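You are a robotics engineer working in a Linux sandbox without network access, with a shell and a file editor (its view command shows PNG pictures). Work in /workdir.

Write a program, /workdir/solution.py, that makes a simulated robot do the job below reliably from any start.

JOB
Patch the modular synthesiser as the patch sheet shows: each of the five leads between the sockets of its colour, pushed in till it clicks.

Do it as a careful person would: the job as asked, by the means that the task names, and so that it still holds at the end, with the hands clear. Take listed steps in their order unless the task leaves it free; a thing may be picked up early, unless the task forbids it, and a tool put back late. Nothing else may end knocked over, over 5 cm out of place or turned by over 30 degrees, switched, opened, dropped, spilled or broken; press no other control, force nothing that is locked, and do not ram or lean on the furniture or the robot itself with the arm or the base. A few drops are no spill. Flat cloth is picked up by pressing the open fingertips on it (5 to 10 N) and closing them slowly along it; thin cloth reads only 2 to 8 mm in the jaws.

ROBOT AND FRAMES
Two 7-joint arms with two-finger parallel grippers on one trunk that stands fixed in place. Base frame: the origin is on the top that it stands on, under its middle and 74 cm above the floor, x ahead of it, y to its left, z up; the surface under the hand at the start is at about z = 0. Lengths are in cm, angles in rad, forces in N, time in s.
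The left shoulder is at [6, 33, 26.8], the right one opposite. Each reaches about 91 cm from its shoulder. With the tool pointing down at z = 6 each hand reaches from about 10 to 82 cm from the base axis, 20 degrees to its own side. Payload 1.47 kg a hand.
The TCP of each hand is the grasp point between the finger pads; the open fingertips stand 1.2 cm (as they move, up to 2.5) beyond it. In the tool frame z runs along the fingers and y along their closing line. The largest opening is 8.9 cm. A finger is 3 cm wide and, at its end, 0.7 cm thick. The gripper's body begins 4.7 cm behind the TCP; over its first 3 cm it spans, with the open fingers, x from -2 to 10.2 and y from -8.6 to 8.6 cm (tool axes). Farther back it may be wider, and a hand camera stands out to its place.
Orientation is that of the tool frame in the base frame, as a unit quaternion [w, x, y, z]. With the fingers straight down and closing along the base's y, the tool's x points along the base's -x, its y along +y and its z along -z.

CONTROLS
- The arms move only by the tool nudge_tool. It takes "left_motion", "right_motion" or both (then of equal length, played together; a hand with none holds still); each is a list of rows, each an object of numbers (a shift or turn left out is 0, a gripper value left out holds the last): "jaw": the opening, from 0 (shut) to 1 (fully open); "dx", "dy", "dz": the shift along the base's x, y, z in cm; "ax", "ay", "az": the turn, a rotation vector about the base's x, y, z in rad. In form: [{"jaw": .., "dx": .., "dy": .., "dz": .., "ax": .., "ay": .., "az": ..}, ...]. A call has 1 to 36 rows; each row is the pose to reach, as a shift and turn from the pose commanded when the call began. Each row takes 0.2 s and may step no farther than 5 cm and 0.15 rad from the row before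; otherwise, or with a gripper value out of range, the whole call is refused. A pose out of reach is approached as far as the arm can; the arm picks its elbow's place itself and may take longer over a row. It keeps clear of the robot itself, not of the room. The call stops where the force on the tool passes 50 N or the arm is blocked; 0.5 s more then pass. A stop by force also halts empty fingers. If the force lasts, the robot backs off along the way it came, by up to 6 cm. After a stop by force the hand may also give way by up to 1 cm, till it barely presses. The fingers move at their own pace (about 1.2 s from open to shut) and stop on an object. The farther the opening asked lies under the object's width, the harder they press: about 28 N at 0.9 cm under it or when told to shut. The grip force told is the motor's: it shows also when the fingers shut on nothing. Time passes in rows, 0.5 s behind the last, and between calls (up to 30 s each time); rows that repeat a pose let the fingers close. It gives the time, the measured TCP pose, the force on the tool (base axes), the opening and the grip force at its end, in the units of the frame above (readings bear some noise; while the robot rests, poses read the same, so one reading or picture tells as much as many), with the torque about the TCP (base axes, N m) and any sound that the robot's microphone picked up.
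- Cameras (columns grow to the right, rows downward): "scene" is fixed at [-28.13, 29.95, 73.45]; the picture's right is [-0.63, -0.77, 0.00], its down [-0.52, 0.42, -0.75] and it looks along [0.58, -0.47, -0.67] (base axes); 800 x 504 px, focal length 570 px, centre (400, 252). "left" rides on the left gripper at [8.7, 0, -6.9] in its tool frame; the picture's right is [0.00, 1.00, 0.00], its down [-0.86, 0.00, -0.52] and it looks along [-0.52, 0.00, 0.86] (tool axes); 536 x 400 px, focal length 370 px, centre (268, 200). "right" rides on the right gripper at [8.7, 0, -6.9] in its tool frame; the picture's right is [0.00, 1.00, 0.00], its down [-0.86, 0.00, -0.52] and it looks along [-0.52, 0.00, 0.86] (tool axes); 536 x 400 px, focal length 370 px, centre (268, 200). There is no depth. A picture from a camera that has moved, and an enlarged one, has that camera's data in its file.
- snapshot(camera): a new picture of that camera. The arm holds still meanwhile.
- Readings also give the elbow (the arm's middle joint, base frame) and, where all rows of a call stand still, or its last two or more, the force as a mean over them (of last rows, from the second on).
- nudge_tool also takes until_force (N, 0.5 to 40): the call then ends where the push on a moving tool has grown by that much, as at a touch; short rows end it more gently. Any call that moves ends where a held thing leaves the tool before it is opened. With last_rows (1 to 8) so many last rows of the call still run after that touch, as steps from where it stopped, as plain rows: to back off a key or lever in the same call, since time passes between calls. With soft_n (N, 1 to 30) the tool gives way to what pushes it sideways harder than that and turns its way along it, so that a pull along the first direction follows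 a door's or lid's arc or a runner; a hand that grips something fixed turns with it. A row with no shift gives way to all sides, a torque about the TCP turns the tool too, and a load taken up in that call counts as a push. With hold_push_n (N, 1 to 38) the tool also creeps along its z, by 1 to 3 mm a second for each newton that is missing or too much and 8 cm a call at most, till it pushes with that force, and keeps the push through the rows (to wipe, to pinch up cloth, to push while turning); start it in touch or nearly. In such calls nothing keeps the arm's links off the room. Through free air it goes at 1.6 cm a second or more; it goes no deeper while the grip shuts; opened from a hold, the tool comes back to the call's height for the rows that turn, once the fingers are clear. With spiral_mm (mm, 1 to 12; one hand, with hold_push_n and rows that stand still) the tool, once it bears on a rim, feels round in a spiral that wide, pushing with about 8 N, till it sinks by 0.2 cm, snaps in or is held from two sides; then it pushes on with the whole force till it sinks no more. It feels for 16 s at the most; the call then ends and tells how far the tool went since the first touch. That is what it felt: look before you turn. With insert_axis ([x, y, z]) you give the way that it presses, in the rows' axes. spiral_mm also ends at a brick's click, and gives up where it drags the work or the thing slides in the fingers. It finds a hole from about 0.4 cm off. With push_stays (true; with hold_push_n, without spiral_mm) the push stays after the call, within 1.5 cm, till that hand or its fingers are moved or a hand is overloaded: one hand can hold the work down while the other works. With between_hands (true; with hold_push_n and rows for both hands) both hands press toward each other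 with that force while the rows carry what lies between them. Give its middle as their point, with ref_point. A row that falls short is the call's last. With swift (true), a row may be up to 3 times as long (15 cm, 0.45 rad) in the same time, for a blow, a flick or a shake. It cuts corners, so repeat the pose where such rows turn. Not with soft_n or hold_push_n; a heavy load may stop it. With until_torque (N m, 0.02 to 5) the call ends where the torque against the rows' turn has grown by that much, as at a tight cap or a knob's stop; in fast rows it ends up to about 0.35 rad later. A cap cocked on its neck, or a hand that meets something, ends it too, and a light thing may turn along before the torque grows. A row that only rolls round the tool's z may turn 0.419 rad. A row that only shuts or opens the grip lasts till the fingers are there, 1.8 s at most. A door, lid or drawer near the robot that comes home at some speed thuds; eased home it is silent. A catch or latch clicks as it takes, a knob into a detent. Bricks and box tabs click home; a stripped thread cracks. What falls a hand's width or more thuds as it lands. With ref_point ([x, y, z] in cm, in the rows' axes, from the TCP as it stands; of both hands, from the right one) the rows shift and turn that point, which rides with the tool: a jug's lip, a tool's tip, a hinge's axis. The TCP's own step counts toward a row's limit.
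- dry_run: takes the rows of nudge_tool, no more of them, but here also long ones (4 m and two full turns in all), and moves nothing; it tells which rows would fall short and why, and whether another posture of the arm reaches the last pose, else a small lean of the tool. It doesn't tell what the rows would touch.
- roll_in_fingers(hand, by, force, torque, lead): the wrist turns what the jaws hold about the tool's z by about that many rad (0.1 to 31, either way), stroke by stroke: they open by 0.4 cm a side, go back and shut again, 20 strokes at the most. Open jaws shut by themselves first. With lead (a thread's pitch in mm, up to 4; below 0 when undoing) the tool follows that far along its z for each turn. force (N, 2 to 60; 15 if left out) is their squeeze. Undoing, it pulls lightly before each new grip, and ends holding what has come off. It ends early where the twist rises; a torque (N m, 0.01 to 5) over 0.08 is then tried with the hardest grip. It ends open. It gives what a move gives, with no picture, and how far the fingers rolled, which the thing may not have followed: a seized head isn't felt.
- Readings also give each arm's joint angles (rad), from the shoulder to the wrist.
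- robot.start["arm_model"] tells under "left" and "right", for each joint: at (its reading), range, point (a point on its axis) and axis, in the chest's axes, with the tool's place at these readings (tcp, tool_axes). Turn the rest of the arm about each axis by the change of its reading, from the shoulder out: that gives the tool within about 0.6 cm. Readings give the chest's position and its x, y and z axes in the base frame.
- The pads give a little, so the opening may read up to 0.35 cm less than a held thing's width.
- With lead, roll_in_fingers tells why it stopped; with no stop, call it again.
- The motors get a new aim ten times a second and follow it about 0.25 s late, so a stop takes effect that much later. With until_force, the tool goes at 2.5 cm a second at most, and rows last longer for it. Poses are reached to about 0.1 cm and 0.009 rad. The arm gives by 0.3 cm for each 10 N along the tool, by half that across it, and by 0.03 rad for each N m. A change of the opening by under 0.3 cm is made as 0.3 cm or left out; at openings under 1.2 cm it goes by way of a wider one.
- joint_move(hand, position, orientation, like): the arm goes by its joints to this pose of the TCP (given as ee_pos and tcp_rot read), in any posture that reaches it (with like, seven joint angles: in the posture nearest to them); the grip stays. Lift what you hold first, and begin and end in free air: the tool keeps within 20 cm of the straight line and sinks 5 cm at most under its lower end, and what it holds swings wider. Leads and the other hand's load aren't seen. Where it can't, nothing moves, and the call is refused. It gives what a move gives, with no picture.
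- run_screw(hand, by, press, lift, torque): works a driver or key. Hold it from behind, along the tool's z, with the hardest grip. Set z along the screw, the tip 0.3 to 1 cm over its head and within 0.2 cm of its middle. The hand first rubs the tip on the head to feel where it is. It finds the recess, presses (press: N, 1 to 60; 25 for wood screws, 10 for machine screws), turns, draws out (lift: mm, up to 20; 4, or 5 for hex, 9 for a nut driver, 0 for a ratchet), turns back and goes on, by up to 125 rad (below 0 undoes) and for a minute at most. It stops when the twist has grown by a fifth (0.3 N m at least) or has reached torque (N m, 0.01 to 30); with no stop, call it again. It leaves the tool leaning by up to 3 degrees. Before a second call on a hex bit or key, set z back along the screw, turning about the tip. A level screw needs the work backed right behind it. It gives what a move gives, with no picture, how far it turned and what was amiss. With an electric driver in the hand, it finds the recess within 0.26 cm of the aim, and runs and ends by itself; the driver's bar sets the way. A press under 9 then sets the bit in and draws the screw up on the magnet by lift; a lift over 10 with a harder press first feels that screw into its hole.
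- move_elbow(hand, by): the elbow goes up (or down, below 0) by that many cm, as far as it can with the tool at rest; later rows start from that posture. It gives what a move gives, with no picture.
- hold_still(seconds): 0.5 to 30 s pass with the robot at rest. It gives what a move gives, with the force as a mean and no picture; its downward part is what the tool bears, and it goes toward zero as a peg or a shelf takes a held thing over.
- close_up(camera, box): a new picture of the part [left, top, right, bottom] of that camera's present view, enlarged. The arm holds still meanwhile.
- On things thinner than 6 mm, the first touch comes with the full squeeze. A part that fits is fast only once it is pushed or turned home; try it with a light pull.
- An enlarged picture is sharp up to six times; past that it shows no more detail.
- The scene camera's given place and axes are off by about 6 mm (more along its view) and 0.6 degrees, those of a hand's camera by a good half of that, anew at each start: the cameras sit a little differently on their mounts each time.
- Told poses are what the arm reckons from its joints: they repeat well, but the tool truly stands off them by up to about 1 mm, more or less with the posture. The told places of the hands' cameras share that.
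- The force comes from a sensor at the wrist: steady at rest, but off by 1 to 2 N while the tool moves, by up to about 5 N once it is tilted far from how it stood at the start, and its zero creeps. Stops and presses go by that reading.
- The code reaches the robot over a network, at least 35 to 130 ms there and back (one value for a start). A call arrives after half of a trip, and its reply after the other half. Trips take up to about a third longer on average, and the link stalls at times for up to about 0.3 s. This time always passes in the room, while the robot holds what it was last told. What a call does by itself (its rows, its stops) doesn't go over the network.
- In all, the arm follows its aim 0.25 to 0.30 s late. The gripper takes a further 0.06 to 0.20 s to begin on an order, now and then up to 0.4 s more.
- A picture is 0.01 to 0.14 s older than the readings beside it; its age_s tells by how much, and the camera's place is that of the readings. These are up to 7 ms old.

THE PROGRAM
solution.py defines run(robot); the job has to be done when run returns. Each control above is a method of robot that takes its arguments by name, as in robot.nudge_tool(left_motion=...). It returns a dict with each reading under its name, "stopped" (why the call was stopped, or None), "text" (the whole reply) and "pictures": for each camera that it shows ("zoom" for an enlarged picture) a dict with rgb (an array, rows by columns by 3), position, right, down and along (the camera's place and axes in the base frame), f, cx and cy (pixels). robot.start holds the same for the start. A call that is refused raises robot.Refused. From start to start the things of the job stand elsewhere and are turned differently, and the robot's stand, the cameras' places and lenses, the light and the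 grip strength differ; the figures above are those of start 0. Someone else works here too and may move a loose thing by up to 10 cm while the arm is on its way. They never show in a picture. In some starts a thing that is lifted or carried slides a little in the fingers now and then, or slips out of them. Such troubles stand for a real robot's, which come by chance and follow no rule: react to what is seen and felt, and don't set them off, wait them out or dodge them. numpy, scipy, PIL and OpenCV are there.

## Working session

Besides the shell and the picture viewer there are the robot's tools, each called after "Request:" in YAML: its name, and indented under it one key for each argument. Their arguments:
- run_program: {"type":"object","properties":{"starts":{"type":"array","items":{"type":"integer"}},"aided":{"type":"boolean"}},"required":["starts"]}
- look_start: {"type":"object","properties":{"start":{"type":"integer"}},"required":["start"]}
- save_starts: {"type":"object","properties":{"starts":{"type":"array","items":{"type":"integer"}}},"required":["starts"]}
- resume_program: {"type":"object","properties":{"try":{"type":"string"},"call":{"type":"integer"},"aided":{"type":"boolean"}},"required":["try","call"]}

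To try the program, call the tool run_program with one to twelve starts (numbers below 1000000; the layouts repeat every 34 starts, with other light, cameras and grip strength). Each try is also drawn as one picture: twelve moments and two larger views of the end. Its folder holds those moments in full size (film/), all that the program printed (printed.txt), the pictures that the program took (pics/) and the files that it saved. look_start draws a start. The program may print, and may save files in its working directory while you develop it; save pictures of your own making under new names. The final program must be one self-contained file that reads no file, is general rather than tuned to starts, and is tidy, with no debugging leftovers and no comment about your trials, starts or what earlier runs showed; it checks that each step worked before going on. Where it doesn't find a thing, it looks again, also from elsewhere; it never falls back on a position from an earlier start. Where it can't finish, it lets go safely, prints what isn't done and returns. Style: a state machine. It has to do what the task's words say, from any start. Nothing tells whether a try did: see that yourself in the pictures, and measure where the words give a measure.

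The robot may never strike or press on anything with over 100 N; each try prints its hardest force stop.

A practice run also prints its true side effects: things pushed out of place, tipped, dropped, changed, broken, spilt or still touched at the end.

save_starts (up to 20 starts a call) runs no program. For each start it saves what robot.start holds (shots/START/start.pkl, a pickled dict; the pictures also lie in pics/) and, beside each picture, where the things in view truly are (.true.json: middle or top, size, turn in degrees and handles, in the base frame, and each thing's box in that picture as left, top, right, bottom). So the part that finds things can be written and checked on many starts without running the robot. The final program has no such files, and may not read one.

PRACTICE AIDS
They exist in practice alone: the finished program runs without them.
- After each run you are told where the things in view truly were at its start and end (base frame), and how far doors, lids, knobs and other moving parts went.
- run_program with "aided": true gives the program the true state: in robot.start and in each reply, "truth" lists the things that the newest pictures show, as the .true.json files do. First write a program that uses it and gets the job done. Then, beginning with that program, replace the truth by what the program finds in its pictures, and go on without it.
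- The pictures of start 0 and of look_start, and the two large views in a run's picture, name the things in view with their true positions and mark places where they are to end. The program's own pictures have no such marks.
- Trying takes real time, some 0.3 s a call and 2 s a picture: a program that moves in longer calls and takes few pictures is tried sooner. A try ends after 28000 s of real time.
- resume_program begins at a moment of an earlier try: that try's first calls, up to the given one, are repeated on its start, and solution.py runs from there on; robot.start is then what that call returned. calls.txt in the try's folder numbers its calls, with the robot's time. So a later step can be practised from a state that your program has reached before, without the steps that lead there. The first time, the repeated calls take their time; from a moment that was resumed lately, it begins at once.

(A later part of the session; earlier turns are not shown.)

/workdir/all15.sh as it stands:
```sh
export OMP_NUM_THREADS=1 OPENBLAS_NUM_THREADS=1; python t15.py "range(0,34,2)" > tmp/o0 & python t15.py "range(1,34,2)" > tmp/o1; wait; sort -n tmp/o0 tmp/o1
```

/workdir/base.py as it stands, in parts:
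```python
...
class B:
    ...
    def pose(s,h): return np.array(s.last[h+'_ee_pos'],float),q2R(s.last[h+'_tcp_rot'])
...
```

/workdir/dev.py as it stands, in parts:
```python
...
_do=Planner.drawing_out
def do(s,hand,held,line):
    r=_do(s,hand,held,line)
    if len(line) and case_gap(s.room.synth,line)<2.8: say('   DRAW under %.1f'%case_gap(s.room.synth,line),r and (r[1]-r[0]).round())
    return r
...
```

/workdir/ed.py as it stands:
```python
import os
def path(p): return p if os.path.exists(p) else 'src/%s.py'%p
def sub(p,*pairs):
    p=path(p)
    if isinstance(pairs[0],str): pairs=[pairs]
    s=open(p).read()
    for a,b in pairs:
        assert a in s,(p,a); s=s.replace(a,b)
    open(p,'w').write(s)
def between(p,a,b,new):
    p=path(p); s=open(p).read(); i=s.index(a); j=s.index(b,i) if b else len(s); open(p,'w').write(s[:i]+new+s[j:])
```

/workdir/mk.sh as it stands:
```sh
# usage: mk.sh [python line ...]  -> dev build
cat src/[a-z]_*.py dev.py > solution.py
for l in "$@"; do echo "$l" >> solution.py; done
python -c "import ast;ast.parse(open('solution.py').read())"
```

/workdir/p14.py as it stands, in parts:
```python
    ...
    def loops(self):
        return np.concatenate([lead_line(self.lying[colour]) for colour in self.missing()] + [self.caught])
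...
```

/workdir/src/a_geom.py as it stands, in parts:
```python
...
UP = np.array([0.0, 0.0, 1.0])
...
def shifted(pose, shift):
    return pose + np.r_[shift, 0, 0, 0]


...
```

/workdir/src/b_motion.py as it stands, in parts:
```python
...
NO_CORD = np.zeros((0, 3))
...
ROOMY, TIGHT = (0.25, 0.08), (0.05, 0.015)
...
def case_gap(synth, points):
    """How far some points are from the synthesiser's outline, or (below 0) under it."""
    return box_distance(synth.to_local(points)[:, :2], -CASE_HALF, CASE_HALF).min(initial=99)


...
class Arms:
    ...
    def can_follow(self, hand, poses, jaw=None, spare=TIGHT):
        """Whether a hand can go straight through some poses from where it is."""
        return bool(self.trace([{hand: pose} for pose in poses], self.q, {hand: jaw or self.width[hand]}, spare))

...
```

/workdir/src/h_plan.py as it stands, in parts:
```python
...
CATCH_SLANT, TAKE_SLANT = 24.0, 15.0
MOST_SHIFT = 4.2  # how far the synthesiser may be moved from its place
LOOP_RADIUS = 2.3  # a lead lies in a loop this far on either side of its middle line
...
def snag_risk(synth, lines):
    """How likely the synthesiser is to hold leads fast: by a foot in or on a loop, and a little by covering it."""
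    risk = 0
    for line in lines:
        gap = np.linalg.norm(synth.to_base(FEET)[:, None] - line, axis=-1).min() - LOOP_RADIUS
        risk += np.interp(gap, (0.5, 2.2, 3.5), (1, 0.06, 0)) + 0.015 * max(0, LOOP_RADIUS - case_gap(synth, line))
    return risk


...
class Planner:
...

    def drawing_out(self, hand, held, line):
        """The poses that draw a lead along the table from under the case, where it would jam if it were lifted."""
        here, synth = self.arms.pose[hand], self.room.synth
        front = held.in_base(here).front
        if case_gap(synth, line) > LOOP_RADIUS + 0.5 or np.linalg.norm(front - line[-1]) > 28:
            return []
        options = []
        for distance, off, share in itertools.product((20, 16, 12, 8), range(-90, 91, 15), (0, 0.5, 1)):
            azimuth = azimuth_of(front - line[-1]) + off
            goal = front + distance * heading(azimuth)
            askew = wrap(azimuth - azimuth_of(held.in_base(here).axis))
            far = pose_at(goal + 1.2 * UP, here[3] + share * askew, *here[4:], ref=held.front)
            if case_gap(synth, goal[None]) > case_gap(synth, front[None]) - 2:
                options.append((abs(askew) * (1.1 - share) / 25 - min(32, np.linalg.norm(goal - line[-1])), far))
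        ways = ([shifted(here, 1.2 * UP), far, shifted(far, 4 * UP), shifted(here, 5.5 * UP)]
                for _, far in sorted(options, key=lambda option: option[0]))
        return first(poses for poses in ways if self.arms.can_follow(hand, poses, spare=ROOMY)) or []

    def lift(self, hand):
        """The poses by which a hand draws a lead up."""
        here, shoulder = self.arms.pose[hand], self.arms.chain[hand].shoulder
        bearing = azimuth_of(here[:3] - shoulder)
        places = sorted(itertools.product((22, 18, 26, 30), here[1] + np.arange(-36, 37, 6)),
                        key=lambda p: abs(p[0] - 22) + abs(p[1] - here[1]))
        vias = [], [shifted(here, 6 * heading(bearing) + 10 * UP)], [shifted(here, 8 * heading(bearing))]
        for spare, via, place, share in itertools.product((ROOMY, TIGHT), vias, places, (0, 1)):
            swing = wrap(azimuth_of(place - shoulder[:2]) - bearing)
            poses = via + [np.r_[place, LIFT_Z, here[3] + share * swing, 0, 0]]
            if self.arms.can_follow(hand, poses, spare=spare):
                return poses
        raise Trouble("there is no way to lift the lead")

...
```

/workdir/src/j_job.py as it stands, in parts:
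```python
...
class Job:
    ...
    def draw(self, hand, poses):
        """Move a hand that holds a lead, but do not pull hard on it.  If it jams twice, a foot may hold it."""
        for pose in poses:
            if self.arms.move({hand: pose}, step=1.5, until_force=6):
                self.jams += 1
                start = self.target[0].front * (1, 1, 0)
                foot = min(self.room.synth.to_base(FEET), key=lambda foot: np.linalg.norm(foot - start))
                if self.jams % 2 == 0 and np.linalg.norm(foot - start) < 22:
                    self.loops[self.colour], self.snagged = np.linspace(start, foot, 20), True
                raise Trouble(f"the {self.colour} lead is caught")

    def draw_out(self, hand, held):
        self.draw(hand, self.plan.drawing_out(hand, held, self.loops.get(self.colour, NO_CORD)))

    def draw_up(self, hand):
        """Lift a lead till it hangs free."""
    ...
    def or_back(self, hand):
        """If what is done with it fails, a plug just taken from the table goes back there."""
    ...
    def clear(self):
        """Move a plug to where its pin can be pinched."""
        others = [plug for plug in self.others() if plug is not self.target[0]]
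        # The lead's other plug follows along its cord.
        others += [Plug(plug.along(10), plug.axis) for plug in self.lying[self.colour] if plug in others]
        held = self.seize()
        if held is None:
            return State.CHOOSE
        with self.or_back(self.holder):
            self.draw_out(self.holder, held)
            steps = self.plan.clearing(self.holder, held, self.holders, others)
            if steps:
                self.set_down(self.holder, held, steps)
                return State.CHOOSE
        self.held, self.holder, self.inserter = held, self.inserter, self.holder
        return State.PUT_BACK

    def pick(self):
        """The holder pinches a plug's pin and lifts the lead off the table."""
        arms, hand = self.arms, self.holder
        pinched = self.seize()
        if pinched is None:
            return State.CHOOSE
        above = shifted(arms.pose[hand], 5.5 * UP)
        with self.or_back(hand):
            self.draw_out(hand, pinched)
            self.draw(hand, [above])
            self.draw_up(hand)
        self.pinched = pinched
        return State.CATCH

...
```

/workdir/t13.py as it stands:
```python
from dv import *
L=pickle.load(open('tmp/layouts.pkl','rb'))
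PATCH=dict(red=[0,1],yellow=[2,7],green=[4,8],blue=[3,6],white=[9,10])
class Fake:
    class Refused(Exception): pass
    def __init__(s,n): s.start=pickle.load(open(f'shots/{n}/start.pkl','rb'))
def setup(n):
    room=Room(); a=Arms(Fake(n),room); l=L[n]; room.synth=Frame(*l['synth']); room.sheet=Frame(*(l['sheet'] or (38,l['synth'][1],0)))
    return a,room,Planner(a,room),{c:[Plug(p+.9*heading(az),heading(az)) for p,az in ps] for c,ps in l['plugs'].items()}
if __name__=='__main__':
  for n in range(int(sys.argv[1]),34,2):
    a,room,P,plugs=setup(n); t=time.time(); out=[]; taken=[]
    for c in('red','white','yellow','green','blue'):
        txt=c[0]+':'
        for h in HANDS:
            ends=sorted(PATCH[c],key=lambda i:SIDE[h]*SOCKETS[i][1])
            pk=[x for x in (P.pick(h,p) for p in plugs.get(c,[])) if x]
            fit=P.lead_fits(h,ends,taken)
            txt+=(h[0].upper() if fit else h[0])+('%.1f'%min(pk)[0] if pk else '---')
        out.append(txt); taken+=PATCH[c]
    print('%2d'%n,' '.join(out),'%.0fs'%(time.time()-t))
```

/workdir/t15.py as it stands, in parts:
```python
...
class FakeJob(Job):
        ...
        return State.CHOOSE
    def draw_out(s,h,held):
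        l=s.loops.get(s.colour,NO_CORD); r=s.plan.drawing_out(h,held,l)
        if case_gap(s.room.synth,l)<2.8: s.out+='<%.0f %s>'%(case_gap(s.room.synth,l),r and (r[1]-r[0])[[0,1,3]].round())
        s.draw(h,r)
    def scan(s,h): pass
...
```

```bash
cd /workdir && cat > p15.py <<'EOF'
from ed import *
sub('h_plan','MOST_SHIFT = 4.2','MOST_SHIFT = 4.4')
sub('h_plan','+ 0.015 * max(0, LOOP','+ 0.025 * max(0, LOOP')
sub('h_plan','def drawing_out(self, hand, held, line):','def drawing_out(self, hand, held, line, rises):')
sub('h_plan','''where it would jam if it were lifted."""''','''where it would jam if it were lifted.

        They come back above its place, at the first of some heights that is in reach.
        """''')
sub('h_plan','(20, 16, 12, 8), range(-90, 91, 15)','(20, 16, 12, 8, 6, 4), range(-90, 91, 15)')
between('h_plan','        ways = ([shifted(here, 1.2','    def lift(self','''        for _, far in sorted(options, key=lambda option: option[0]):
            poses = [shifted(here, 1.2 * UP), far]
            if self.arms.can_follow(hand, poses, spare=ROOMY):
                for rise in rises:
                    back = [shifted(far, rise * UP), shifted(here, (1.2 + rise) * UP)]
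                    if self.arms.can_follow(hand, poses + back, spare=ROOMY):
                        return poses + back
        return []

''')
sub('j_job','''    def draw_out(self, hand, held):
        self.draw(hand, self.plan.drawing_out(hand, held, self.loops.get(self.colour, NO_CORD)))

''','''    def draw_out(self, hand, held, rises):
        """Draw a lead from under the synthesiser.  Tells whether it lay there."""
        poses = self.plan.drawing_out(hand, held, self.loops.get(self.colour, NO_CORD), rises)
        self.draw(hand, poses)
        return bool(poses)

''')
sub('j_job','self.draw_out(self.holder, held)','self.draw_out(self.holder, held, (4,))')
sub('j_job','''        above = shifted(arms.pose[hand], 5.5 * UP)
        with self.or_back(hand):
            self.draw_out(hand, pinched)
            self.draw(hand, [above])''','''        with self.or_back(hand):
            if not self.draw_out(hand, pinched, (20, 14, 9, 4)):
                self.draw(hand, [shifted(arms.pose[hand], 5.5 * UP)])''')
sub('j_job','until_force=6):\n                self.jams','until_force=7):\n                self.jams')
sub('j_job','self.jams % 2 == 0','self.jams % 3 == 0')
sub('j_job','If it jams twice, a foot may hold it.','If it keeps jamming, a foot may hold it.')
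sub('dev.py','def do(s,hand,held,line):\n    r=_do(s,hand,held,line)','def do(s,hand,held,line,rises):\n    r=_do(s,hand,held,line,rises)')
sub('dev.py','r and (r[1]-r[0]).round()','r and (r[2]-r[0]).round()')
sub('t15.py','def draw_out(s,h,held):','def draw_out(s,h,held,rises):')
sub('t15.py','drawing_out(h,held,l)','drawing_out(h,held,l,rises)')
sub('t15.py','(r[1]-r[0])[[0,1,3]]','(r[2]-r[0])[:4]')
sub('t15.py','s.draw(h,r)','s.draw(h,r); return bool(r)')
EOF
python p15.py; export OMP_NUM_THREADS=1 OPENBLAS_NUM_THREADS=1; (timeout 420 python t15.py "[2,11,17]" > tmp/s1.txt 2>&1 & timeout 420 python t15.py "[32,4,12]" > tmp/s2.txt 2>&1; wait); cat tmp/s1.txt tmp/s2.txt | cut -c1-220
```

```text
 2  FREE 1.12 [0.  4.4] 0.23 *wL0/-38^ wL *gR0/-25 gR *yL0/-38 yL *rR0/-25<2 [-20.   2.   4.  -4.]> rR<2 [  8. -18.  20.   0.]> *bL0/-25 bR | 715s 370c gap 0.1 cpu 50
11  FREE 1.13 [ 0.  -4.4] 0.06 wL0/-8 *gR-12/-38^ gL yR<1 [-4. -0.  4. 21.]> rR *bL0/-25 bR | 638s 334c gap 0.2 cpu 52
17  FREE 0.49 [ 0.  -2.6] 0.04 *wL0/-25 wL *gR0/-25^ gL yR<1 [-6.  1.  4. 21.]> rR0/-8 *bL0/-38 bL | 650s 340c gap 0.1 cpu 27
32  FREE 1.12 [0.  4.4] 0.14 *wL0/-25 wL gR0/-8 yR<-3 [-4. -0.  4. 22.]> *rR0/-38 rR *bL0/37^ bL | 640s 337c gap 0.2 cpu 35
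 4  FREE 1.11 [2.2 3.8] 0.24 *wL0/-38 wL *gR0/-25 gR *yL0/-38<1 [-16. -12.   4.   0.]>^ yL rR<2 [-20.  -1.  20.   0.]> *bL0/-25 bL0/-8 | 664s 348c gap 0.1 cpu 29
12  FREE 0.84 [1.3 2.3] 0.15 wL16/-8 *gR0/-38 gR yL rR9/0<-0 [-20.  -1.  20. -16.]> *bL0/-25<2 [  1.  20.   4. -27.]>^ bR | 653s 333c gap 0.1 cpu 68
```

```bash
cd /workdir && cat > p16.py <<'EOF'
from ed import *
sub('h_plan','''        if case_gap(synth, line) > LOOP_RADIUS + 0.5 or np.linalg.norm(front - line[-1]) > 28:
            return []''','''        depth = LOOP_RADIUS + 0.5 - case_gap(synth, line)
        wanted = 21 + 2 * depth  # from the loop's far end
        if depth < 0 or np.linalg.norm(front - line[-1]) > wanted - 3:
            return []''')
sub('h_plan','''                options.append((abs(askew) * (1.1 - share) / 25 - min(32, np.linalg.norm(goal - line[-1])), far))''',
'''                cost = abs(askew) * (1.1 - share) / 25 + distance / 10
                options.append((cost - min(wanted, np.linalg.norm(goal - line[-1])), far))''')
EOF
python p16.py; export OMP_NUM_THREADS=1 OPENBLAS_NUM_THREADS=1; timeout 100 python t15.py "[4]" | cut -c1-200; bash mk.sh "LIMIT=900" "MAXTROUBLE=3" "LEADS=1"; (nohup bash all15.sh > tmp/all.txt 2>&1 &)
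```

```text
 4  FREE 1.11 [2.2 3.8] 0.24 *wL0/-38 wL *gR0/-25 gR *yL0/-38<1 [-10.  -7.   4.   0.]>^ yL rR<2 [-12.  -0.  20.   0.]> *bL0/-25 bL0/-8 | 660s 348c gap 0.1 cpu 30
```

Request:
run_program:
  starts: [70,72,79,80,17,100,66,99,38,45]
  aided: true

```text
start 70: the program ran to its end; ended at 429 s after 221 calls; force stops 0; side effects: mini red b is still touched; picture: runs/037_start70/film.png
truly, at the start (base frame, cm): red mini lead middle [18.2, -12.5, 0.3]; red mini plug middle [8.9, -10.7, 0.6], turned -88.0 degrees; red mini plug middle [9.0, -14.9, 0.6], turned -89.0 degrees; yellow mini lead middle [26.3, 30.7, 0.3]; yellow mini plug middle [16.7, 30.1, 0.6], turned -68.0 degrees; yellow mini plug middle [18.3, 26.2, 0.6], turned -68.0 degrees; green mini lead middle [34.5, -25.5, 0.3]; blue mini lead middle [32.8, 36.9, 0.3]; blue mini plug middle [23.3, 36.9, 0.6], turned -77.0 degrees; blue mini plug middle [24.2, 32.8, 0.6], turned -77.0 degrees; white mini lead middle [23.9, 43.7, 0.3]; white mini plug middle [14.4, 43.7, 0.6], turned -77.0 degrees; patch sheet middle [39.3, -0.5, 14.7], turned -90.0 degrees; envelope knob middle [26.8, -0.7, 5.5], turned to 70.0 degrees (shut 0.0, open 300.0); filter knob middle [27.1, -5.7, 5.5], turned to 220.0 degrees (shut 0.0, open 300.0); oscillator knob middle [26.5, 4.3, 5.5], turned to 150.0 degrees (shut 0.0, open 300.0)
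truly, at the end (base frame, cm): red mini lead middle [19.4, -6.6, 42.3]; red mini plug middle [21.4, -4.9, 32.0], turned -34.0 degrees; red mini plug middle [15.7, -12.5, 50.1], turned -12.0 degrees; yellow mini lead middle [26.3, 30.7, 0.3]; yellow mini plug middle [16.7, 30.1, 0.6], turned -68.0 degrees; yellow mini plug middle [18.3, 26.2, 0.6], turned -68.0 degrees; green mini lead middle [34.6, -25.7, 0.3]; green mini plug middle [25.0, -26.0, 0.6], turned -75.0 degrees; green mini plug middle [26.3, -30.0, 0.6], turned -77.0 degrees; blue mini lead middle [32.8, 36.9, 0.3]; blue mini plug middle [23.3, 36.9, 0.6], turned -77.0 degrees; blue mini plug middle [24.2, 32.8, 0.6], turned -77.0 degrees; white mini lead middle [23.9, 43.7, 0.3]; white mini plug middle [14.4, 43.7, 0.6], turned -77.0 degrees; white mini plug middle [15.4, 39.6, 0.6], turned -77.0 degrees; patch sheet middle [39.3, -0.5, 14.7], turned -90.0 degrees
truly, parts that move: envelope knob turns from 0 (shut) to 300 (open) degrees: 70 at the start, 70 to 70 on the way, 70 at the end; filter knob turns from 0 (shut) to 300 (open) degrees: 220 at the start, 220 to 220 on the way, 220 at the end; oscillator knob turns from 0 (shut) to 300 (open) degrees: 150 at the start, 150 to 150 on the way, 150 at the end; noise knob turns from 0 (shut) to 300 (open) degrees: 0 at the start, 0 to 0 on the way, 0 at the end; sequencer knob turns from 0 (shut) to 300 (open) degrees: 190 at the start, 190 to 190 on the way, 190 at the end; clock knob turns from 0 (shut) to 300 (open) degrees: 110 at the start, 110 to 110 on the way, 110 at the end
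END 0 troubles 4

start 72: the program ran to its end; ended at 314 s after 172 calls; force stops 0; side effects: none; picture: runs/037_start72/film.png
truly, at the start (base frame, cm): red mini lead middle [18.1, -14.7, 0.3]; red mini plug middle [10.1, -9.6, 0.6], turned -109.0 degrees; red mini plug middle [8.7, -13.6, 0.6], turned -109.0 degrees; yellow mini lead middle [21.7, 21.7, 0.3]; yellow mini plug middle [13.4, 26.2, 0.6], turned -106.0 degrees; yellow mini plug middle [12.3, 22.2, 0.6], turned -106.0 degrees; green mini lead middle [26.8, -24.3, 0.3]; green mini plug middle [17.8, -21.2, 0.6], turned -96.0 degrees; green mini plug middle [17.4, -25.4, 0.6], turned -96.0 degrees; blue mini lead middle [29.9, 33.0, 0.3]; blue mini plug middle [20.6, 31.3, 0.6], turned -67.0 degrees; blue mini plug middle [22.2, 27.4, 0.6], turned -67.0 degrees; white mini lead middle [26.2, 41.0, 0.3]; white mini plug middle [18.4, 46.2, 0.6], turned -111.0 degrees; white mini plug middle [16.9, 42.3, 0.6], turned -111.0 degrees; patch sheet middle [42.6, -0.9, 14.7], turned -91.0 degrees
truly, at the end (base frame, cm): red mini lead middle [27.8, 12.3, 14.9]; red mini plug middle [27.9, 9.3, 5.7], turned 21.0 degrees; red mini plug middle [28.2, 14.3, 5.7], turned 169.0 degrees; yellow mini lead middle [21.7, 21.7, 0.3]; yellow mini plug middle [13.4, 26.2, 0.6], turned -106.0 degrees; yellow mini plug middle [12.3, 22.2, 0.6], turned -106.0 degrees; green mini lead middle [26.8, -24.3, 0.3]; green mini plug middle [17.8, -21.2, 0.6], turned -96.0 degrees; green mini plug middle [17.4, -25.4, 0.6], turned -96.0 degrees; blue mini lead middle [29.9, 33.0, 0.3]; blue mini plug middle [20.6, 31.3, 0.6], turned -67.0 degrees; blue mini plug middle [22.2, 27.4, 0.6],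 turned -67.0 degrees; white mini lead middle [26.2, 41.0, 0.3]; white mini plug middle [16.9, 42.3, 0.6], turned -111.0 degrees; oscillator knob middle [31.6, 4.1, 5.5], turned to 150.0 degrees (shut 0.0, open 300.0); sequencer knob middle [31.9, 9.1, 5.5], turned to 190.0 degrees (shut 0.0, open 300.0)
truly, parts that move: noise knob turns from 0 (shut) to 300 (open) degrees: 0 at the start, 0 to 0 on the way, 0 at the end; oscillator knob turns from 0 (shut) to 300 (open) degrees: 150 at the start, 150 to 150 on the way, 150 at the end; envelope knob turns from 0 (shut) to 300 (open) degrees: 70 at the start, 70 to 70 on the way, 70 at the end; clock knob turns from 0 (shut) to 300 (open) degrees: 110 at the start, 110 to 110 on the way, 110 at the end; filter knob turns from 0 (shut) to 300 (open) degrees: 220 at the start, 220 to 220 on the way, 220 at the end; sequencer knob turns from 0 (shut) to 300 (open) degrees: 190 at the start, 190 to 190 on the way, 190 at the end
END 2 troubles 0

start 79: the program ran to its end; ended at 313 s after 178 calls; force stops 0; side effects: none; picture: runs/037_start79/film.png
truly, at the start (base frame, cm): red mini lead middle [42.2, -34.6, 0.3]; red mini plug middle [32.5, -35.2, 0.6], turned -61.0 degrees; red mini plug middle [34.5, -38.9, 0.6], turned -61.0 degrees; yellow mini lead middle [19.1, 5.0, 0.3]; yellow mini plug middle [11.5, 10.6, 0.6], turned -113.0 degrees; yellow mini plug middle [9.8, 6.8, 0.6], turned -114.0 degrees; green mini lead middle [17.1, -44.3, 0.3]; green mini plug middle [7.6, -44.6, 0.6], turned -101.0 degrees; blue mini lead middle [29.1, 21.1, 0.3]; blue mini plug middle [20.0, 23.8, 0.6], turned -93.0 degrees; blue mini plug middle [19.7, 19.6, 0.6], turned -93.0 degrees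; white mini lead middle [36.4, 29.4, 0.3]; white mini plug middle [29.6, 36.1, 0.6], turned -122.0 degrees; white mini plug middle [27.4, 32.5, 0.6], turned -122.0 degrees; patch sheet middle [42.9, -11.1, 14.7], turned -90.0 degrees; noise knob middle [31.9, -21.2, 5.5], turned to 0.0 degrees (shut 0.0, open 300.0)
truly, at the end (base frame, cm): red mini lead middle [42.2, -34.6, 0.3]; red mini plug middle [32.5, -35.2, 0.6], turned -61.0 degrees; red mini plug middle [34.5, -38.9, 0.6], turned -61.0 degrees; yellow mini lead middle [23.3, -8.8, 14.8]; yellow mini plug middle [26.7, -11.0, 5.7], turned 71.0 degrees; yellow mini plug middle [21.5, -6.3, 5.7], turned -168.0 degrees; green mini lead middle [17.1, -44.3, 0.3]; green mini plug middle [8.4, -40.5, 0.6], turned -101.0 degrees; green mini plug middle [7.6, -44.6, 0.6], turned -101.0 degrees; blue mini lead middle [29.1, 21.1, 0.3]; blue mini plug middle [20.0, 23.8, 0.6], turned -93.0 degrees; blue mini plug middle [19.7, 19.6, 0.6], turned -93.0 degrees; white mini lead middle [36.4, 29.4, 0.3]; white mini plug middle [29.6, 36.1, 0.6], turned -122.0 degrees; patch sheet middle [42.9, -11.1, 14.7], turned -90.0 degrees; oscillator knob middle [30.7, -10.7, 5.5], turned to 150.0 degrees (shut 0.0, open 300.0)
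truly, parts that move: noise knob turns from 0 (shut) to 300 (open) degrees: 0 at the start, 0 to 0 on the way, 0 at the end; filter knob turns from 0 (shut) to 300 (open) degrees: 220 at the start, 220 to 220 on the way, 220 at the end; oscillator knob turns from 0 (shut) to 300 (open) degrees: 150 at the start, 150 to 150 on the way, 150 at the end; envelope knob turns from 0 (shut) to 300 (open) degrees: 70 at the start, 70 to 70 on the way, 70 at the end; sequencer knob turns from 0 (shut) to 300 (open) degrees: 190 at the start, 190 to 190 on the way, 190 at the end; clock knob turns from 0 (shut) to 300 (open) degrees: 110 at the start, 110 to 110 on the way, 110 at the end
END 2 troubles 0

start 80: the program ran to its end; ended at 335 s after 179 calls; force stops 0; side effects: none; picture: runs/037_start80/film.png
truly, at the start (base frame, cm): red mini lead middle [18.4, -4.4, 0.3]; red mini plug middle [9.3, -6.8, 0.6], turned -63.0 degrees; red mini plug middle [11.2, -10.5, 0.6], turned -63.0 degrees; yellow mini lead middle [41.2, 33.8, 0.3]; yellow mini plug middle [32.2, 36.5, 0.6], turned -94.0 degrees; yellow mini plug middle [31.8, 32.6, 0.6], turned -96.0 degrees; green mini lead middle [21.3, -23.4, 0.3]; green mini plug middle [12.0, -21.8, 0.6], turned -87.0 degrees; green mini plug middle [12.2, -26.0, 0.6], turned -87.0 degrees; blue mini lead middle [29.4, 37.5, 0.3]; blue mini plug middle [23.1, 39.6, 0.6], turned -130.0 degrees; white mini lead middle [22.4, 57.9, 0.3]; white mini plug middle [13.3, 55.1, 0.6], turned -60.0 degrees; white mini plug middle [15.4, 51.4, 0.6], turned -60.0 degrees; patch sheet middle [43.4, 9.0, 14.7], turned -90.0 degrees; envelope knob middle [28.7, 7.7, 5.5], turned to 70.0 degrees (shut 0.0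, open 300.0)
truly, at the end (base frame, cm): red mini lead middle [27.6, 23.4, 14.9]; red mini plug middle [27.5, 20.4, 5.7], turned 12.0 degrees; red mini plug middle [28.4, 25.3, 5.7], turned -180.0 degrees; yellow mini lead middle [41.2, 33.8, 0.3]; yellow mini plug middle [32.2, 36.5, 0.6], turned -94.0 degrees; green mini lead middle [21.3, -23.4, 0.3]; green mini plug middle [12.0, -21.8, 0.6], turned -87.0 degrees; green mini plug middle [12.2, -26.0, 0.6], turned -87.0 degrees; blue mini lead middle [29.4, 37.5, 0.3]; blue mini plug middle [23.1, 39.6, 0.6], turned -130.0 degrees; blue mini plug middle [20.4, 36.3, 0.6], turned -130.0 degrees; white mini lead middle [22.4, 57.9, 0.3]; white mini plug middle [13.3, 55.1, 0.6], turned -60.0 degrees; white mini plug middle [15.4, 51.4, 0.6], turned -60.0 degrees; oscillator knob middle [30.6, 14.8, 5.5], turned to 150.0 degrees (shut 0.0, open 300.0); sequencer knob middle [31.5, 19.7, 5.5], turned to 190.0 degrees (shut 0.0, open 300.0)
truly, parts that move: envelope knob turns from 0 (shut) to 300 (open) degrees: 70 at the start, 70 to 70 on the way, 70 at the end; noise knob turns from 0 (shut) to 300 (open) degrees: 0 at the start, 0 to 0 on the way, 0 at the end; clock knob turns from 0 (shut) to 300 (open) degrees: 110 at the start, 110 to 110 on the way, 110 at the end; filter knob turns from 0 (shut) to 300 (open) degrees: 220 at the start, 220 to 220 on the way, 220 at the end; oscillator knob turns from 0 (shut) to 300 (open) degrees: 150 at the start, 150 to 150 on the way, 150 at the end; sequencer knob turns from 0 (shut) to 300 (open) degrees: 190 at the start, 190 to 190 on the way, 190 at the end
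END 2 troubles 0

start 17: the program ran to its end; ended at 300 s after 172 calls; force stops 0; side effects: none; picture: runs/037_start17/film.png
truly, at the start (base frame, cm): red mini lead middle [39.7, -40.5, 0.3]; red mini plug middle [32.1, -34.7, 0.6], turned -115.0 degrees; red mini plug middle [30.4, -38.5, 0.6], turned -115.0 degrees; yellow mini lead middle [19.3, 1.9, 0.3]; yellow mini plug middle [12.7, 8.7, 0.6], turned -123.0 degrees; yellow mini plug middle [10.4, 5.2, 0.7], turned -125.0 degrees; green mini lead middle [25.4, -44.1, 0.3]; green mini plug middle [15.9, -44.0, 0.6], turned -78.0 degrees; green mini plug middle [16.8, -48.1, 0.6], turned -78.0 degrees; blue mini lead middle [19.6, 15.6, 0.3]; blue mini plug middle [13.2, 22.6, 0.6], turned -125.0 degrees; blue mini plug middle [10.8, 19.2, 0.6], turned -125.0 degrees; white mini lead middle [32.7, 33.6, 0.3]; white mini plug middle [23.4, 31.9, 0.6], turned -67.0 degrees; white mini plug middle [25.0, 28.0, 0.6], turned -67.0 degrees; patch sheet middle [43.5, -10.5, 14.7], turned -88.0 degrees
truly, at the end (base frame, cm): red mini lead middle [39.7, -40.5, 0.3]; red mini plug middle [32.1, -34.7, 0.6], turned -115.0 degrees; red mini plug middle [30.4, -38.5, 0.6], turned -115.0 degrees; yellow mini lead middle [20.3, -12.7, 14.8]; yellow mini plug middle [23.6, -15.0, 5.7], turned 72.0 degrees; yellow mini plug middle [18.6, -10.2, 5.7], turned -176.0 degrees; green mini lead middle [25.4, -44.1, 0.3]; green mini plug middle [15.9, -44.0, 0.6], turned -78.0 degrees; green mini plug middle [16.8, -48.1, 0.6], turned -78.0 degrees; blue mini lead middle [19.6, 15.6, 0.3]; blue mini plug middle [13.2, 22.6, 0.6], turned -125.0 degrees; blue mini plug middle [10.8, 19.2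, 0.6], turned -125.0 degrees; white mini plug middle [25.0, 28.0, 0.6], turned -67.0 degrees; oscillator knob middle [27.7, -14.8, 5.5], turned to 150.0 degrees (shut 0.0, open 300.0); envelope knob middle [27.9, -19.8, 5.5], turned to 70.0 degrees (shut 0.0, open 300.0); sequencer knob middle [27.4, -9.8, 5.5], turned to 190.0 degrees (shut 0.0, open 300.0)
truly, parts that move: noise knob turns from 0 (shut) to 300 (open) degrees: 0 at the start, 0 to 0 on the way, 0 at the end; envelope knob turns from 0 (shut) to 300 (open) degrees: 70 at the start, 70 to 70 on the way, 70 at the end; oscillator knob turns from 0 (shut) to 300 (open) degrees: 150 at the start, 150 to 150 on the way, 150 at the end; clock knob turns from 0 (shut) to 300 (open) degrees: 110 at the start, 110 to 110 on the way, 110 at the end; sequencer knob turns from 0 (shut) to 300 (open) degrees: 190 at the start, 190 to 190 on the way, 190 at the end; filter knob turns from 0 (shut) to 300 (open) degrees: 220 at the start, 220 to 220 on the way, 220 at the end
END 2 troubles 0

start 100: the program ran to its end; ended at 427 s after 237 calls; force stops 0; side effects: none; picture: runs/037_start100/film.png
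truly, at the start (base frame, cm): red mini lead middle [27.5, -29.5, 0.3]; red mini plug middle [18.0, -30.0, 0.6], turned -74.0 degrees; red mini plug middle [19.2, -34.1, 0.6], turned -74.0 degrees; yellow mini lead middle [18.1, 4.2, 0.3]; yellow mini plug middle [10.8, 10.2, 0.6], turned -117.0 degrees; yellow mini plug middle [8.9, 6.5, 0.6], turned -117.0 degrees; green mini lead middle [33.0, -37.9, 0.3]; green mini plug middle [23.9, -40.4, 0.6], turned -61.0 degrees; green mini plug middle [25.9, -44.1, 0.6], turned -61.0 degrees; blue mini lead middle [17.5, 22.0, 0.3]; blue mini plug middle [8.1, 20.7, 0.6], turned -69.0 degrees; blue mini plug middle [9.6, 16.8, 0.6], turned -69.0 degrees; white mini lead middle [35.2, 32.7, 0.3]; white mini plug middle [25.8, 34.3, 0.6], turned -87.0 degrees; white mini plug middle [26.1, 30.1, 0.6], turned -87.0 degrees; patch sheet middle [43.4, -11.0, 14.7], turned -90.0 degrees
truly, at the end (base frame, cm): red mini lead middle [27.5, -29.5, 0.3]; red mini plug middle [18.0, -30.0, 0.6], turned -74.0 degrees; red mini plug middle [19.2, -34.1, 0.6], turned -74.0 degrees; yellow mini lead middle [23.3, -1.0, 13.0]; yellow mini plug middle [26.4, -2.6, 5.7], turned -72.0 degrees; yellow mini plug middle [22.1, 2.9, 5.7], turned 160.0 degrees; green mini lead middle [33.0, -37.9, 0.3]; green mini plug middle [23.9, -40.4, 0.6], turned -61.0 degrees; green mini plug middle [25.9, -44.1, 0.6], turned -61.0 degrees; blue mini lead middle [17.5, 22.0, 0.3]; blue mini plug middle [8.1, 20.7, 0.6], turned -69.0 degrees; blue mini plug middle [9.6, 16.8, 0.6], turned -69.0 degrees; white mini lead middle [35.2, 32.7, 0.3]; white mini plug middle [25.8, 34.3, 0.6], turned -87.0 degrees; white mini plug middle [26.1, 30.1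, 0.6], turned -87.0 degrees; oscillator knob middle [30.3, -3.0, 5.5], turned to 150.0 degrees (shut 0.0, open 300.0)
truly, parts that move: noise knob turns from 0 (shut) to 300 (open) degrees: 0 at the start, 0 to 0 on the way, 0 at the end; envelope knob turns from 0 (shut) to 300 (open) degrees: 70 at the start, 70 to 70 on the way, 70 at the end; oscillator knob turns from 0 (shut) to 300 (open) degrees: 150 at the start, 150 to 150 on the way, 150 at the end; sequencer knob turns from 0 (shut) to 300 (open) degrees: 190 at the start, 190 to 190 on the way, 190 at the end; clock knob turns from 0 (shut) to 300 (open) degrees: 110 at the start, 110 to 110 on the way, 110 at the end; filter knob turns from 0 (shut) to 300 (open) degrees: 220 at the start, 220 to 220 on the way, 220 at the end
END 2 troubles 1

start 66: the program ran to its end; ended at 485 s after 255 calls; force stops 0; side effects: none; picture: runs/037_start66/film.png
truly, at the start (base frame, cm): red mini lead middle [27.5, -29.5, 0.3]; red mini plug middle [18.0, -30.0, 0.6], turned -74.0 degrees; red mini plug middle [19.2, -34.1, 0.6], turned -74.0 degrees; green mini lead middle [33.0, -37.9, 0.3]; green mini plug middle [23.9, -40.4, 0.6], turned -61.0 degrees; green mini plug middle [25.9, -44.1, 0.6], turned -61.0 degrees; white mini lead middle [35.2, 32.7, 0.3]; patch sheet middle [43.4, -11.0, 14.7], turned -90.0 degrees; noise knob middle [28.9, -22.5, 5.5], turned to 0.0 degrees (shut 0.0, open 300.0); filter knob middle [29.5, -17.5, 5.5], turned to 220.0 degrees (shut 0.0, open 300.0); envelope knob middle [30.0, -12.5, 5.5], turned to 70.0 degrees (shut 0.0, open 300.0); clock knob middle [31.7, 2.4, 5.5], turned to 110.0 degrees (shut 0.0, open 300.0); oscillator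 knob middle [30.6, -7.6, 5.5], turned to 150.0 degrees (shut 0.0, open 300.0); sequencer knob middle [31.2, -2.6, 5.5], turned to 190.0 degrees (shut 0.0, open 300.0); modular synthesiser middle [25.9, -9.6, 2.6], turned -96.0 degrees
truly, at the end (base frame, cm): red mini lead middle [27.5, -29.5, 0.3]; red mini plug middle [18.0, -30.0, 0.6], turned -74.0 degrees; red mini plug middle [19.2, -34.1, 0.6], turned -74.0 degrees; yellow mini lead middle [26.0, 2.4, 11.9]; yellow mini plug middle [22.3, 2.8, 5.7], turned -158.0 degrees; yellow mini plug middle [26.6, -2.7, 5.7], turned 26.0 degrees; green mini lead middle [33.0, -37.9, 0.3]; green mini plug middle [23.9, -40.4, 0.6], turned -61.0 degrees; green mini plug middle [25.9, -44.1, 0.6], turned -61.0 degrees; blue mini lead middle [17.6, 21.9, 0.3]; blue mini plug middle [8.1, 20.7, 0.6], turned -70.0 degrees; blue mini plug middle [9.6, 16.8, 0.6], turned -69.0 degrees; white mini lead middle [35.2, 32.7, 0.3]; white mini plug middle [25.8, 34.3, 0.6], turned -87.0 degrees; white mini plug middle [26.1, 30.1, 0.6], turned -87.0 degrees; sequencer knob middle [31.1, 1.8, 5.5], turned to 190.0 degrees (shut 0.0, open 300.0)
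truly, parts that move: noise knob turns from 0 (shut) to 300 (open) degrees: 0 at the start, 0 to 0 on the way, 0 at the end; filter knob turns from 0 (shut) to 300 (open) degrees: 220 at the start, 220 to 220 on the way, 220 at the end; envelope knob turns from 0 (shut) to 300 (open) degrees: 70 at the start, 70 to 70 on the way, 70 at the end; clock knob turns from 0 (shut) to 300 (open) degrees: 110 at the start, 110 to 110 on the way, 110 at the end; oscillator knob turns from 0 (shut) to 300 (open) degrees: 150 at the start, 150 to 150 on the way, 150 at the end; sequencer knob turns from 0 (shut) to 300 (open) degrees: 190 at the start, 190 to 190 on the way, 190 at the end
END 2 troubles 1

start 99: the program ran to its end; ended at 313 s after 166 calls; force stops 0; side effects: none; picture: runs/037_start99/film.png
truly, at the start (base frame, cm): red mini lead middle [28.6, -31.4, 0.3]; red mini plug middle [19.1, -31.5, 0.6], turned -77.0 degrees; red mini plug middle [20.1, -35.5, 0.6], turned -77.0 degrees; yellow mini lead middle [28.5, 6.8, 0.3]; yellow mini plug middle [21.6, 13.2, 0.6], turned -120.0 degrees; yellow mini plug middle [19.5, 9.6, 0.6], turned -120.0 degrees; green mini lead middle [42.5, -39.5, 0.3]; green mini plug middle [33.1, -40.6, 0.6], turned -70.0 degrees; green mini plug middle [34.5, -44.6, 0.6], turned -71.0 degrees; blue mini lead middle [20.0, 23.9, 0.3]; blue mini plug middle [10.7, 25.7, 0.6], turned -88.0 degrees; blue mini plug middle [10.8, 21.5, 0.6], turned -88.0 degrees; white mini lead middle [37.0, 31.6, 0.3]; white mini plug middle [28.8, 36.4, 0.6], turned -108.0 degrees; white mini plug middle [27.5, 32.4, 0.6], turned -108.0 degrees; patch sheet middle [43.9, -10.5, 14.7], turned -88.0 degrees
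truly, at the end (base frame, cm): red mini lead middle [28.6, -31.4, 0.3]; red mini plug middle [19.1, -31.5, 0.6], turned -77.0 degrees; red mini plug middle [20.1, -35.5, 0.6], turned -77.0 degrees; yellow mini lead middle [24.9, -7.1, 14.7]; yellow mini plug middle [27.7, -9.1, 5.7], turned 22.0 degrees; yellow mini plug middle [23.6, -3.4, 5.7], turned -122.0 degrees; green mini lead middle [42.5, -39.5, 0.3]; green mini plug middle [33.1, -40.6, 0.6], turned -70.0 degrees; green mini plug middle [34.5, -44.6, 0.6], turned -71.0 degrees; blue mini lead middle [20.0, 23.9, 0.3]; blue mini plug middle [10.7, 25.7, 0.6], turned -88.0 degrees; blue mini plug middle [10.8, 21.5, 0.6], turned -88.0 degrees; white mini lead middle [37.0, 31.6, 0.3]; white mini plug middle [28.8, 36.4, 0.6], turned -108.0 degrees; white mini plug middle [27.5, 32.4, 0.6], turned -108.0 degrees; sequencer knob middle [32.4, -4.7, 5.5], turned to 190.0 degrees (shut 0.0, open 300.0)
truly, parts that move: noise knob turns from 0 (shut) to 300 (open) degrees: 0 at the start, 0 to 0 on the way, 0 at the end; envelope knob turns from 0 (shut) to 300 (open) degrees: 70 at the start, 70 to 70 on the way, 70 at the end; oscillator knob turns from 0 (shut) to 300 (open) degrees: 150 at the start, 150 to 150 on the way, 150 at the end; sequencer knob turns from 0 (shut) to 300 (open) degrees: 190 at the start, 190 to 190 on the way, 190 at the end; clock knob turns from 0 (shut) to 300 (open) degrees: 110 at the start, 110 to 110 on the way, 110 at the end; filter knob turns from 0 (shut) to 300 (open) degrees: 220 at the start, 220 to 220 on the way, 220 at the end
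END 2 troubles 0

start 38: the program ran to its end; ended at 311 s after 172 calls; force stops 0; side effects: none; picture: runs/037_start38/film.png
truly, at the start (base frame, cm): red mini lead middle [18.1, -14.7, 0.3]; red mini plug middle [10.1, -9.6, 0.6], turned -109.0 degrees; red mini plug middle [8.7, -13.6, 0.6], turned -109.0 degrees; yellow mini lead middle [21.7, 21.7, 0.3]; yellow mini plug middle [13.4, 26.2, 0.6], turned -106.0 degrees; yellow mini plug middle [12.3, 22.2, 0.6], turned -106.0 degrees; green mini lead middle [26.8, -24.3, 0.3]; green mini plug middle [17.8, -21.2, 0.6], turned -96.0 degrees; green mini plug middle [17.4, -25.4, 0.6], turned -96.0 degrees; blue mini lead middle [29.9, 33.0, 0.3]; blue mini plug middle [20.6, 31.3, 0.6], turned -67.0 degrees; blue mini plug middle [22.2, 27.4, 0.6], turned -67.0 degrees; white mini lead middle [26.2, 41.0, 0.3]; white mini plug middle [18.4, 46.2, 0.6], turned -111.0 degrees; patch sheet middle [42.6, -0.9, 14.7], turned -91.0 degrees; envelope knob middle [29.4, -4.8, 5.5], turned to 70.0 degrees (shut 0.0, open 300.0)
truly, at the end (base frame, cm): red mini lead middle [27.8, 12.3, 14.9]; red mini plug middle [27.9, 9.3, 5.7], turned 22.0 degrees; red mini plug middle [28.2, 14.3, 5.7], turned 162.0 degrees; yellow mini lead middle [21.7, 21.7, 0.3]; yellow mini plug middle [13.4, 26.2, 0.6], turned -106.0 degrees; yellow mini plug middle [12.3, 22.2, 0.6], turned -106.0 degrees; green mini lead middle [26.8, -24.3, 0.3]; green mini plug middle [17.8, -21.2, 0.6], turned -96.0 degrees; green mini plug middle [17.4, -25.4, 0.6], turned -96.0 degrees; blue mini lead middle [29.9, 33.0, 0.3]; blue mini plug middle [20.6, 31.3, 0.6], turned -67.0 degrees; blue mini plug middle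 [22.2, 27.4, 0.6], turned -67.0 degrees; white mini lead middle [26.2, 41.0, 0.3]; white mini plug middle [18.4, 46.2, 0.6], turned -111.0 degrees; white mini plug middle [16.9, 42.3, 0.6], turned -111.0 degrees; oscillator knob middle [31.6, 4.1, 5.5], turned to 150.0 degrees (shut 0.0, open 300.0)
truly, parts that move: envelope knob turns from 0 (shut) to 300 (open) degrees: 70 at the start, 70 to 70 on the way, 70 at the end; filter knob turns from 0 (shut) to 300 (open) degrees: 220 at the start, 220 to 220 on the way, 220 at the end; noise knob turns from 0 (shut) to 300 (open) degrees: 0 at the start, 0 to 0 on the way, 0 at the end; oscillator knob turns from 0 (shut) to 300 (open) degrees: 150 at the start, 150 to 150 on the way, 150 at the end; sequencer knob turns from 0 (shut) to 300 (open) degrees: 190 at the start, 190 to 190 on the way, 190 at the end; clock knob turns from 0 (shut) to 300 (open) degrees: 110 at the start, 110 to 110 on the way, 110 at the end
END 2 troubles 0

start 45: the program ran to its end; ended at 304 s after 180 calls; force stops 0; side effects: none; picture: runs/037_start45/film.png
truly, at the start (base frame, cm): red mini lead middle [42.2, -34.6, 0.3]; red mini plug middle [32.5, -35.2, 0.6], turned -61.0 degrees; red mini plug middle [34.5, -38.9, 0.6], turned -61.0 degrees; yellow mini lead middle [19.1, 5.0, 0.3]; yellow mini plug middle [11.5, 10.6, 0.6], turned -113.0 degrees; yellow mini plug middle [9.8, 6.8, 0.6], turned -114.0 degrees; green mini lead middle [17.1, -44.3, 0.3]; blue mini lead middle [29.1, 21.1, 0.3]; blue mini plug middle [20.0, 23.8, 0.6], turned -93.0 degrees; blue mini plug middle [19.7, 19.6, 0.6], turned -93.0 degrees; white mini lead middle [36.4, 29.4, 0.3]; white mini plug middle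 [29.6, 36.1, 0.6], turned -122.0 degrees; white mini plug middle [27.4, 32.5, 0.6], turned -122.0 degrees; patch sheet middle [42.9, -11.1, 14.7], turned -90.0 degrees; noise knob middle [31.9, -21.2, 5.5], turned to 0.0 degrees (shut 0.0, open 300.0); filter knob middle [31.5, -16.2, 5.5], turned to 220.0 degrees (shut 0.0, open 300.0)
truly, at the end (base frame, cm): red mini lead middle [42.2, -34.6, 0.3]; red mini plug middle [32.5, -35.2, 0.6], turned -61.0 degrees; red mini plug middle [34.5, -38.9, 0.6], turned -61.0 degrees; yellow mini lead middle [23.1, -8.8, 14.8]; yellow mini plug middle [26.4, -10.9, 5.7], turned 70.0 degrees; yellow mini plug middle [21.2, -6.3, 5.7], turned -162.0 degrees; green mini lead middle [17.1, -44.3, 0.3]; green mini plug middle [8.4, -40.5, 0.6], turned -101.0 degrees; green mini plug middle [7.6, -44.6, 0.6], turned -101.0 degrees; blue mini lead middle [29.1, 21.1, 0.3]; blue mini plug middle [20.0, 23.8, 0.6], turned -93.0 degrees; blue mini plug middle [19.7, 19.6, 0.6], turned -93.0 degrees; white mini lead middle [36.4, 29.4, 0.3]; white mini plug middle [29.6, 36.1, 0.6], turned -122.0 degrees; white mini plug middle [27.4, 32.5, 0.6], turned -122.0 degrees; patch sheet middle [42.9, -11.1, 14.7], turned -90.0 degrees
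truly, parts that move: noise knob turns from 0 (shut) to 300 (open) degrees: 0 at the start, 0 to 0 on the way, 0 at the end; filter knob turns from 0 (shut) to 300 (open) degrees: 220 at the start, 220 to 220 on the way, 220 at the end; oscillator knob turns from 0 (shut) to 300 (open) degrees: 150 at the start, 150 to 150 on the way, 150 at the end; envelope knob turns from 0 (shut) to 300 (open) degrees: 70 at the start, 70 to 70 on the way, 70 at the end; sequencer knob turns from 0 (shut) to 300 (open) degrees: 190 at the start, 190 to 190 on the way, 190 at the end; clock knob turns from 0 (shut) to 300 (open) degrees: 110 at the start, 110 to 110 on the way, 110 at the end
END 2 troubles 0
```

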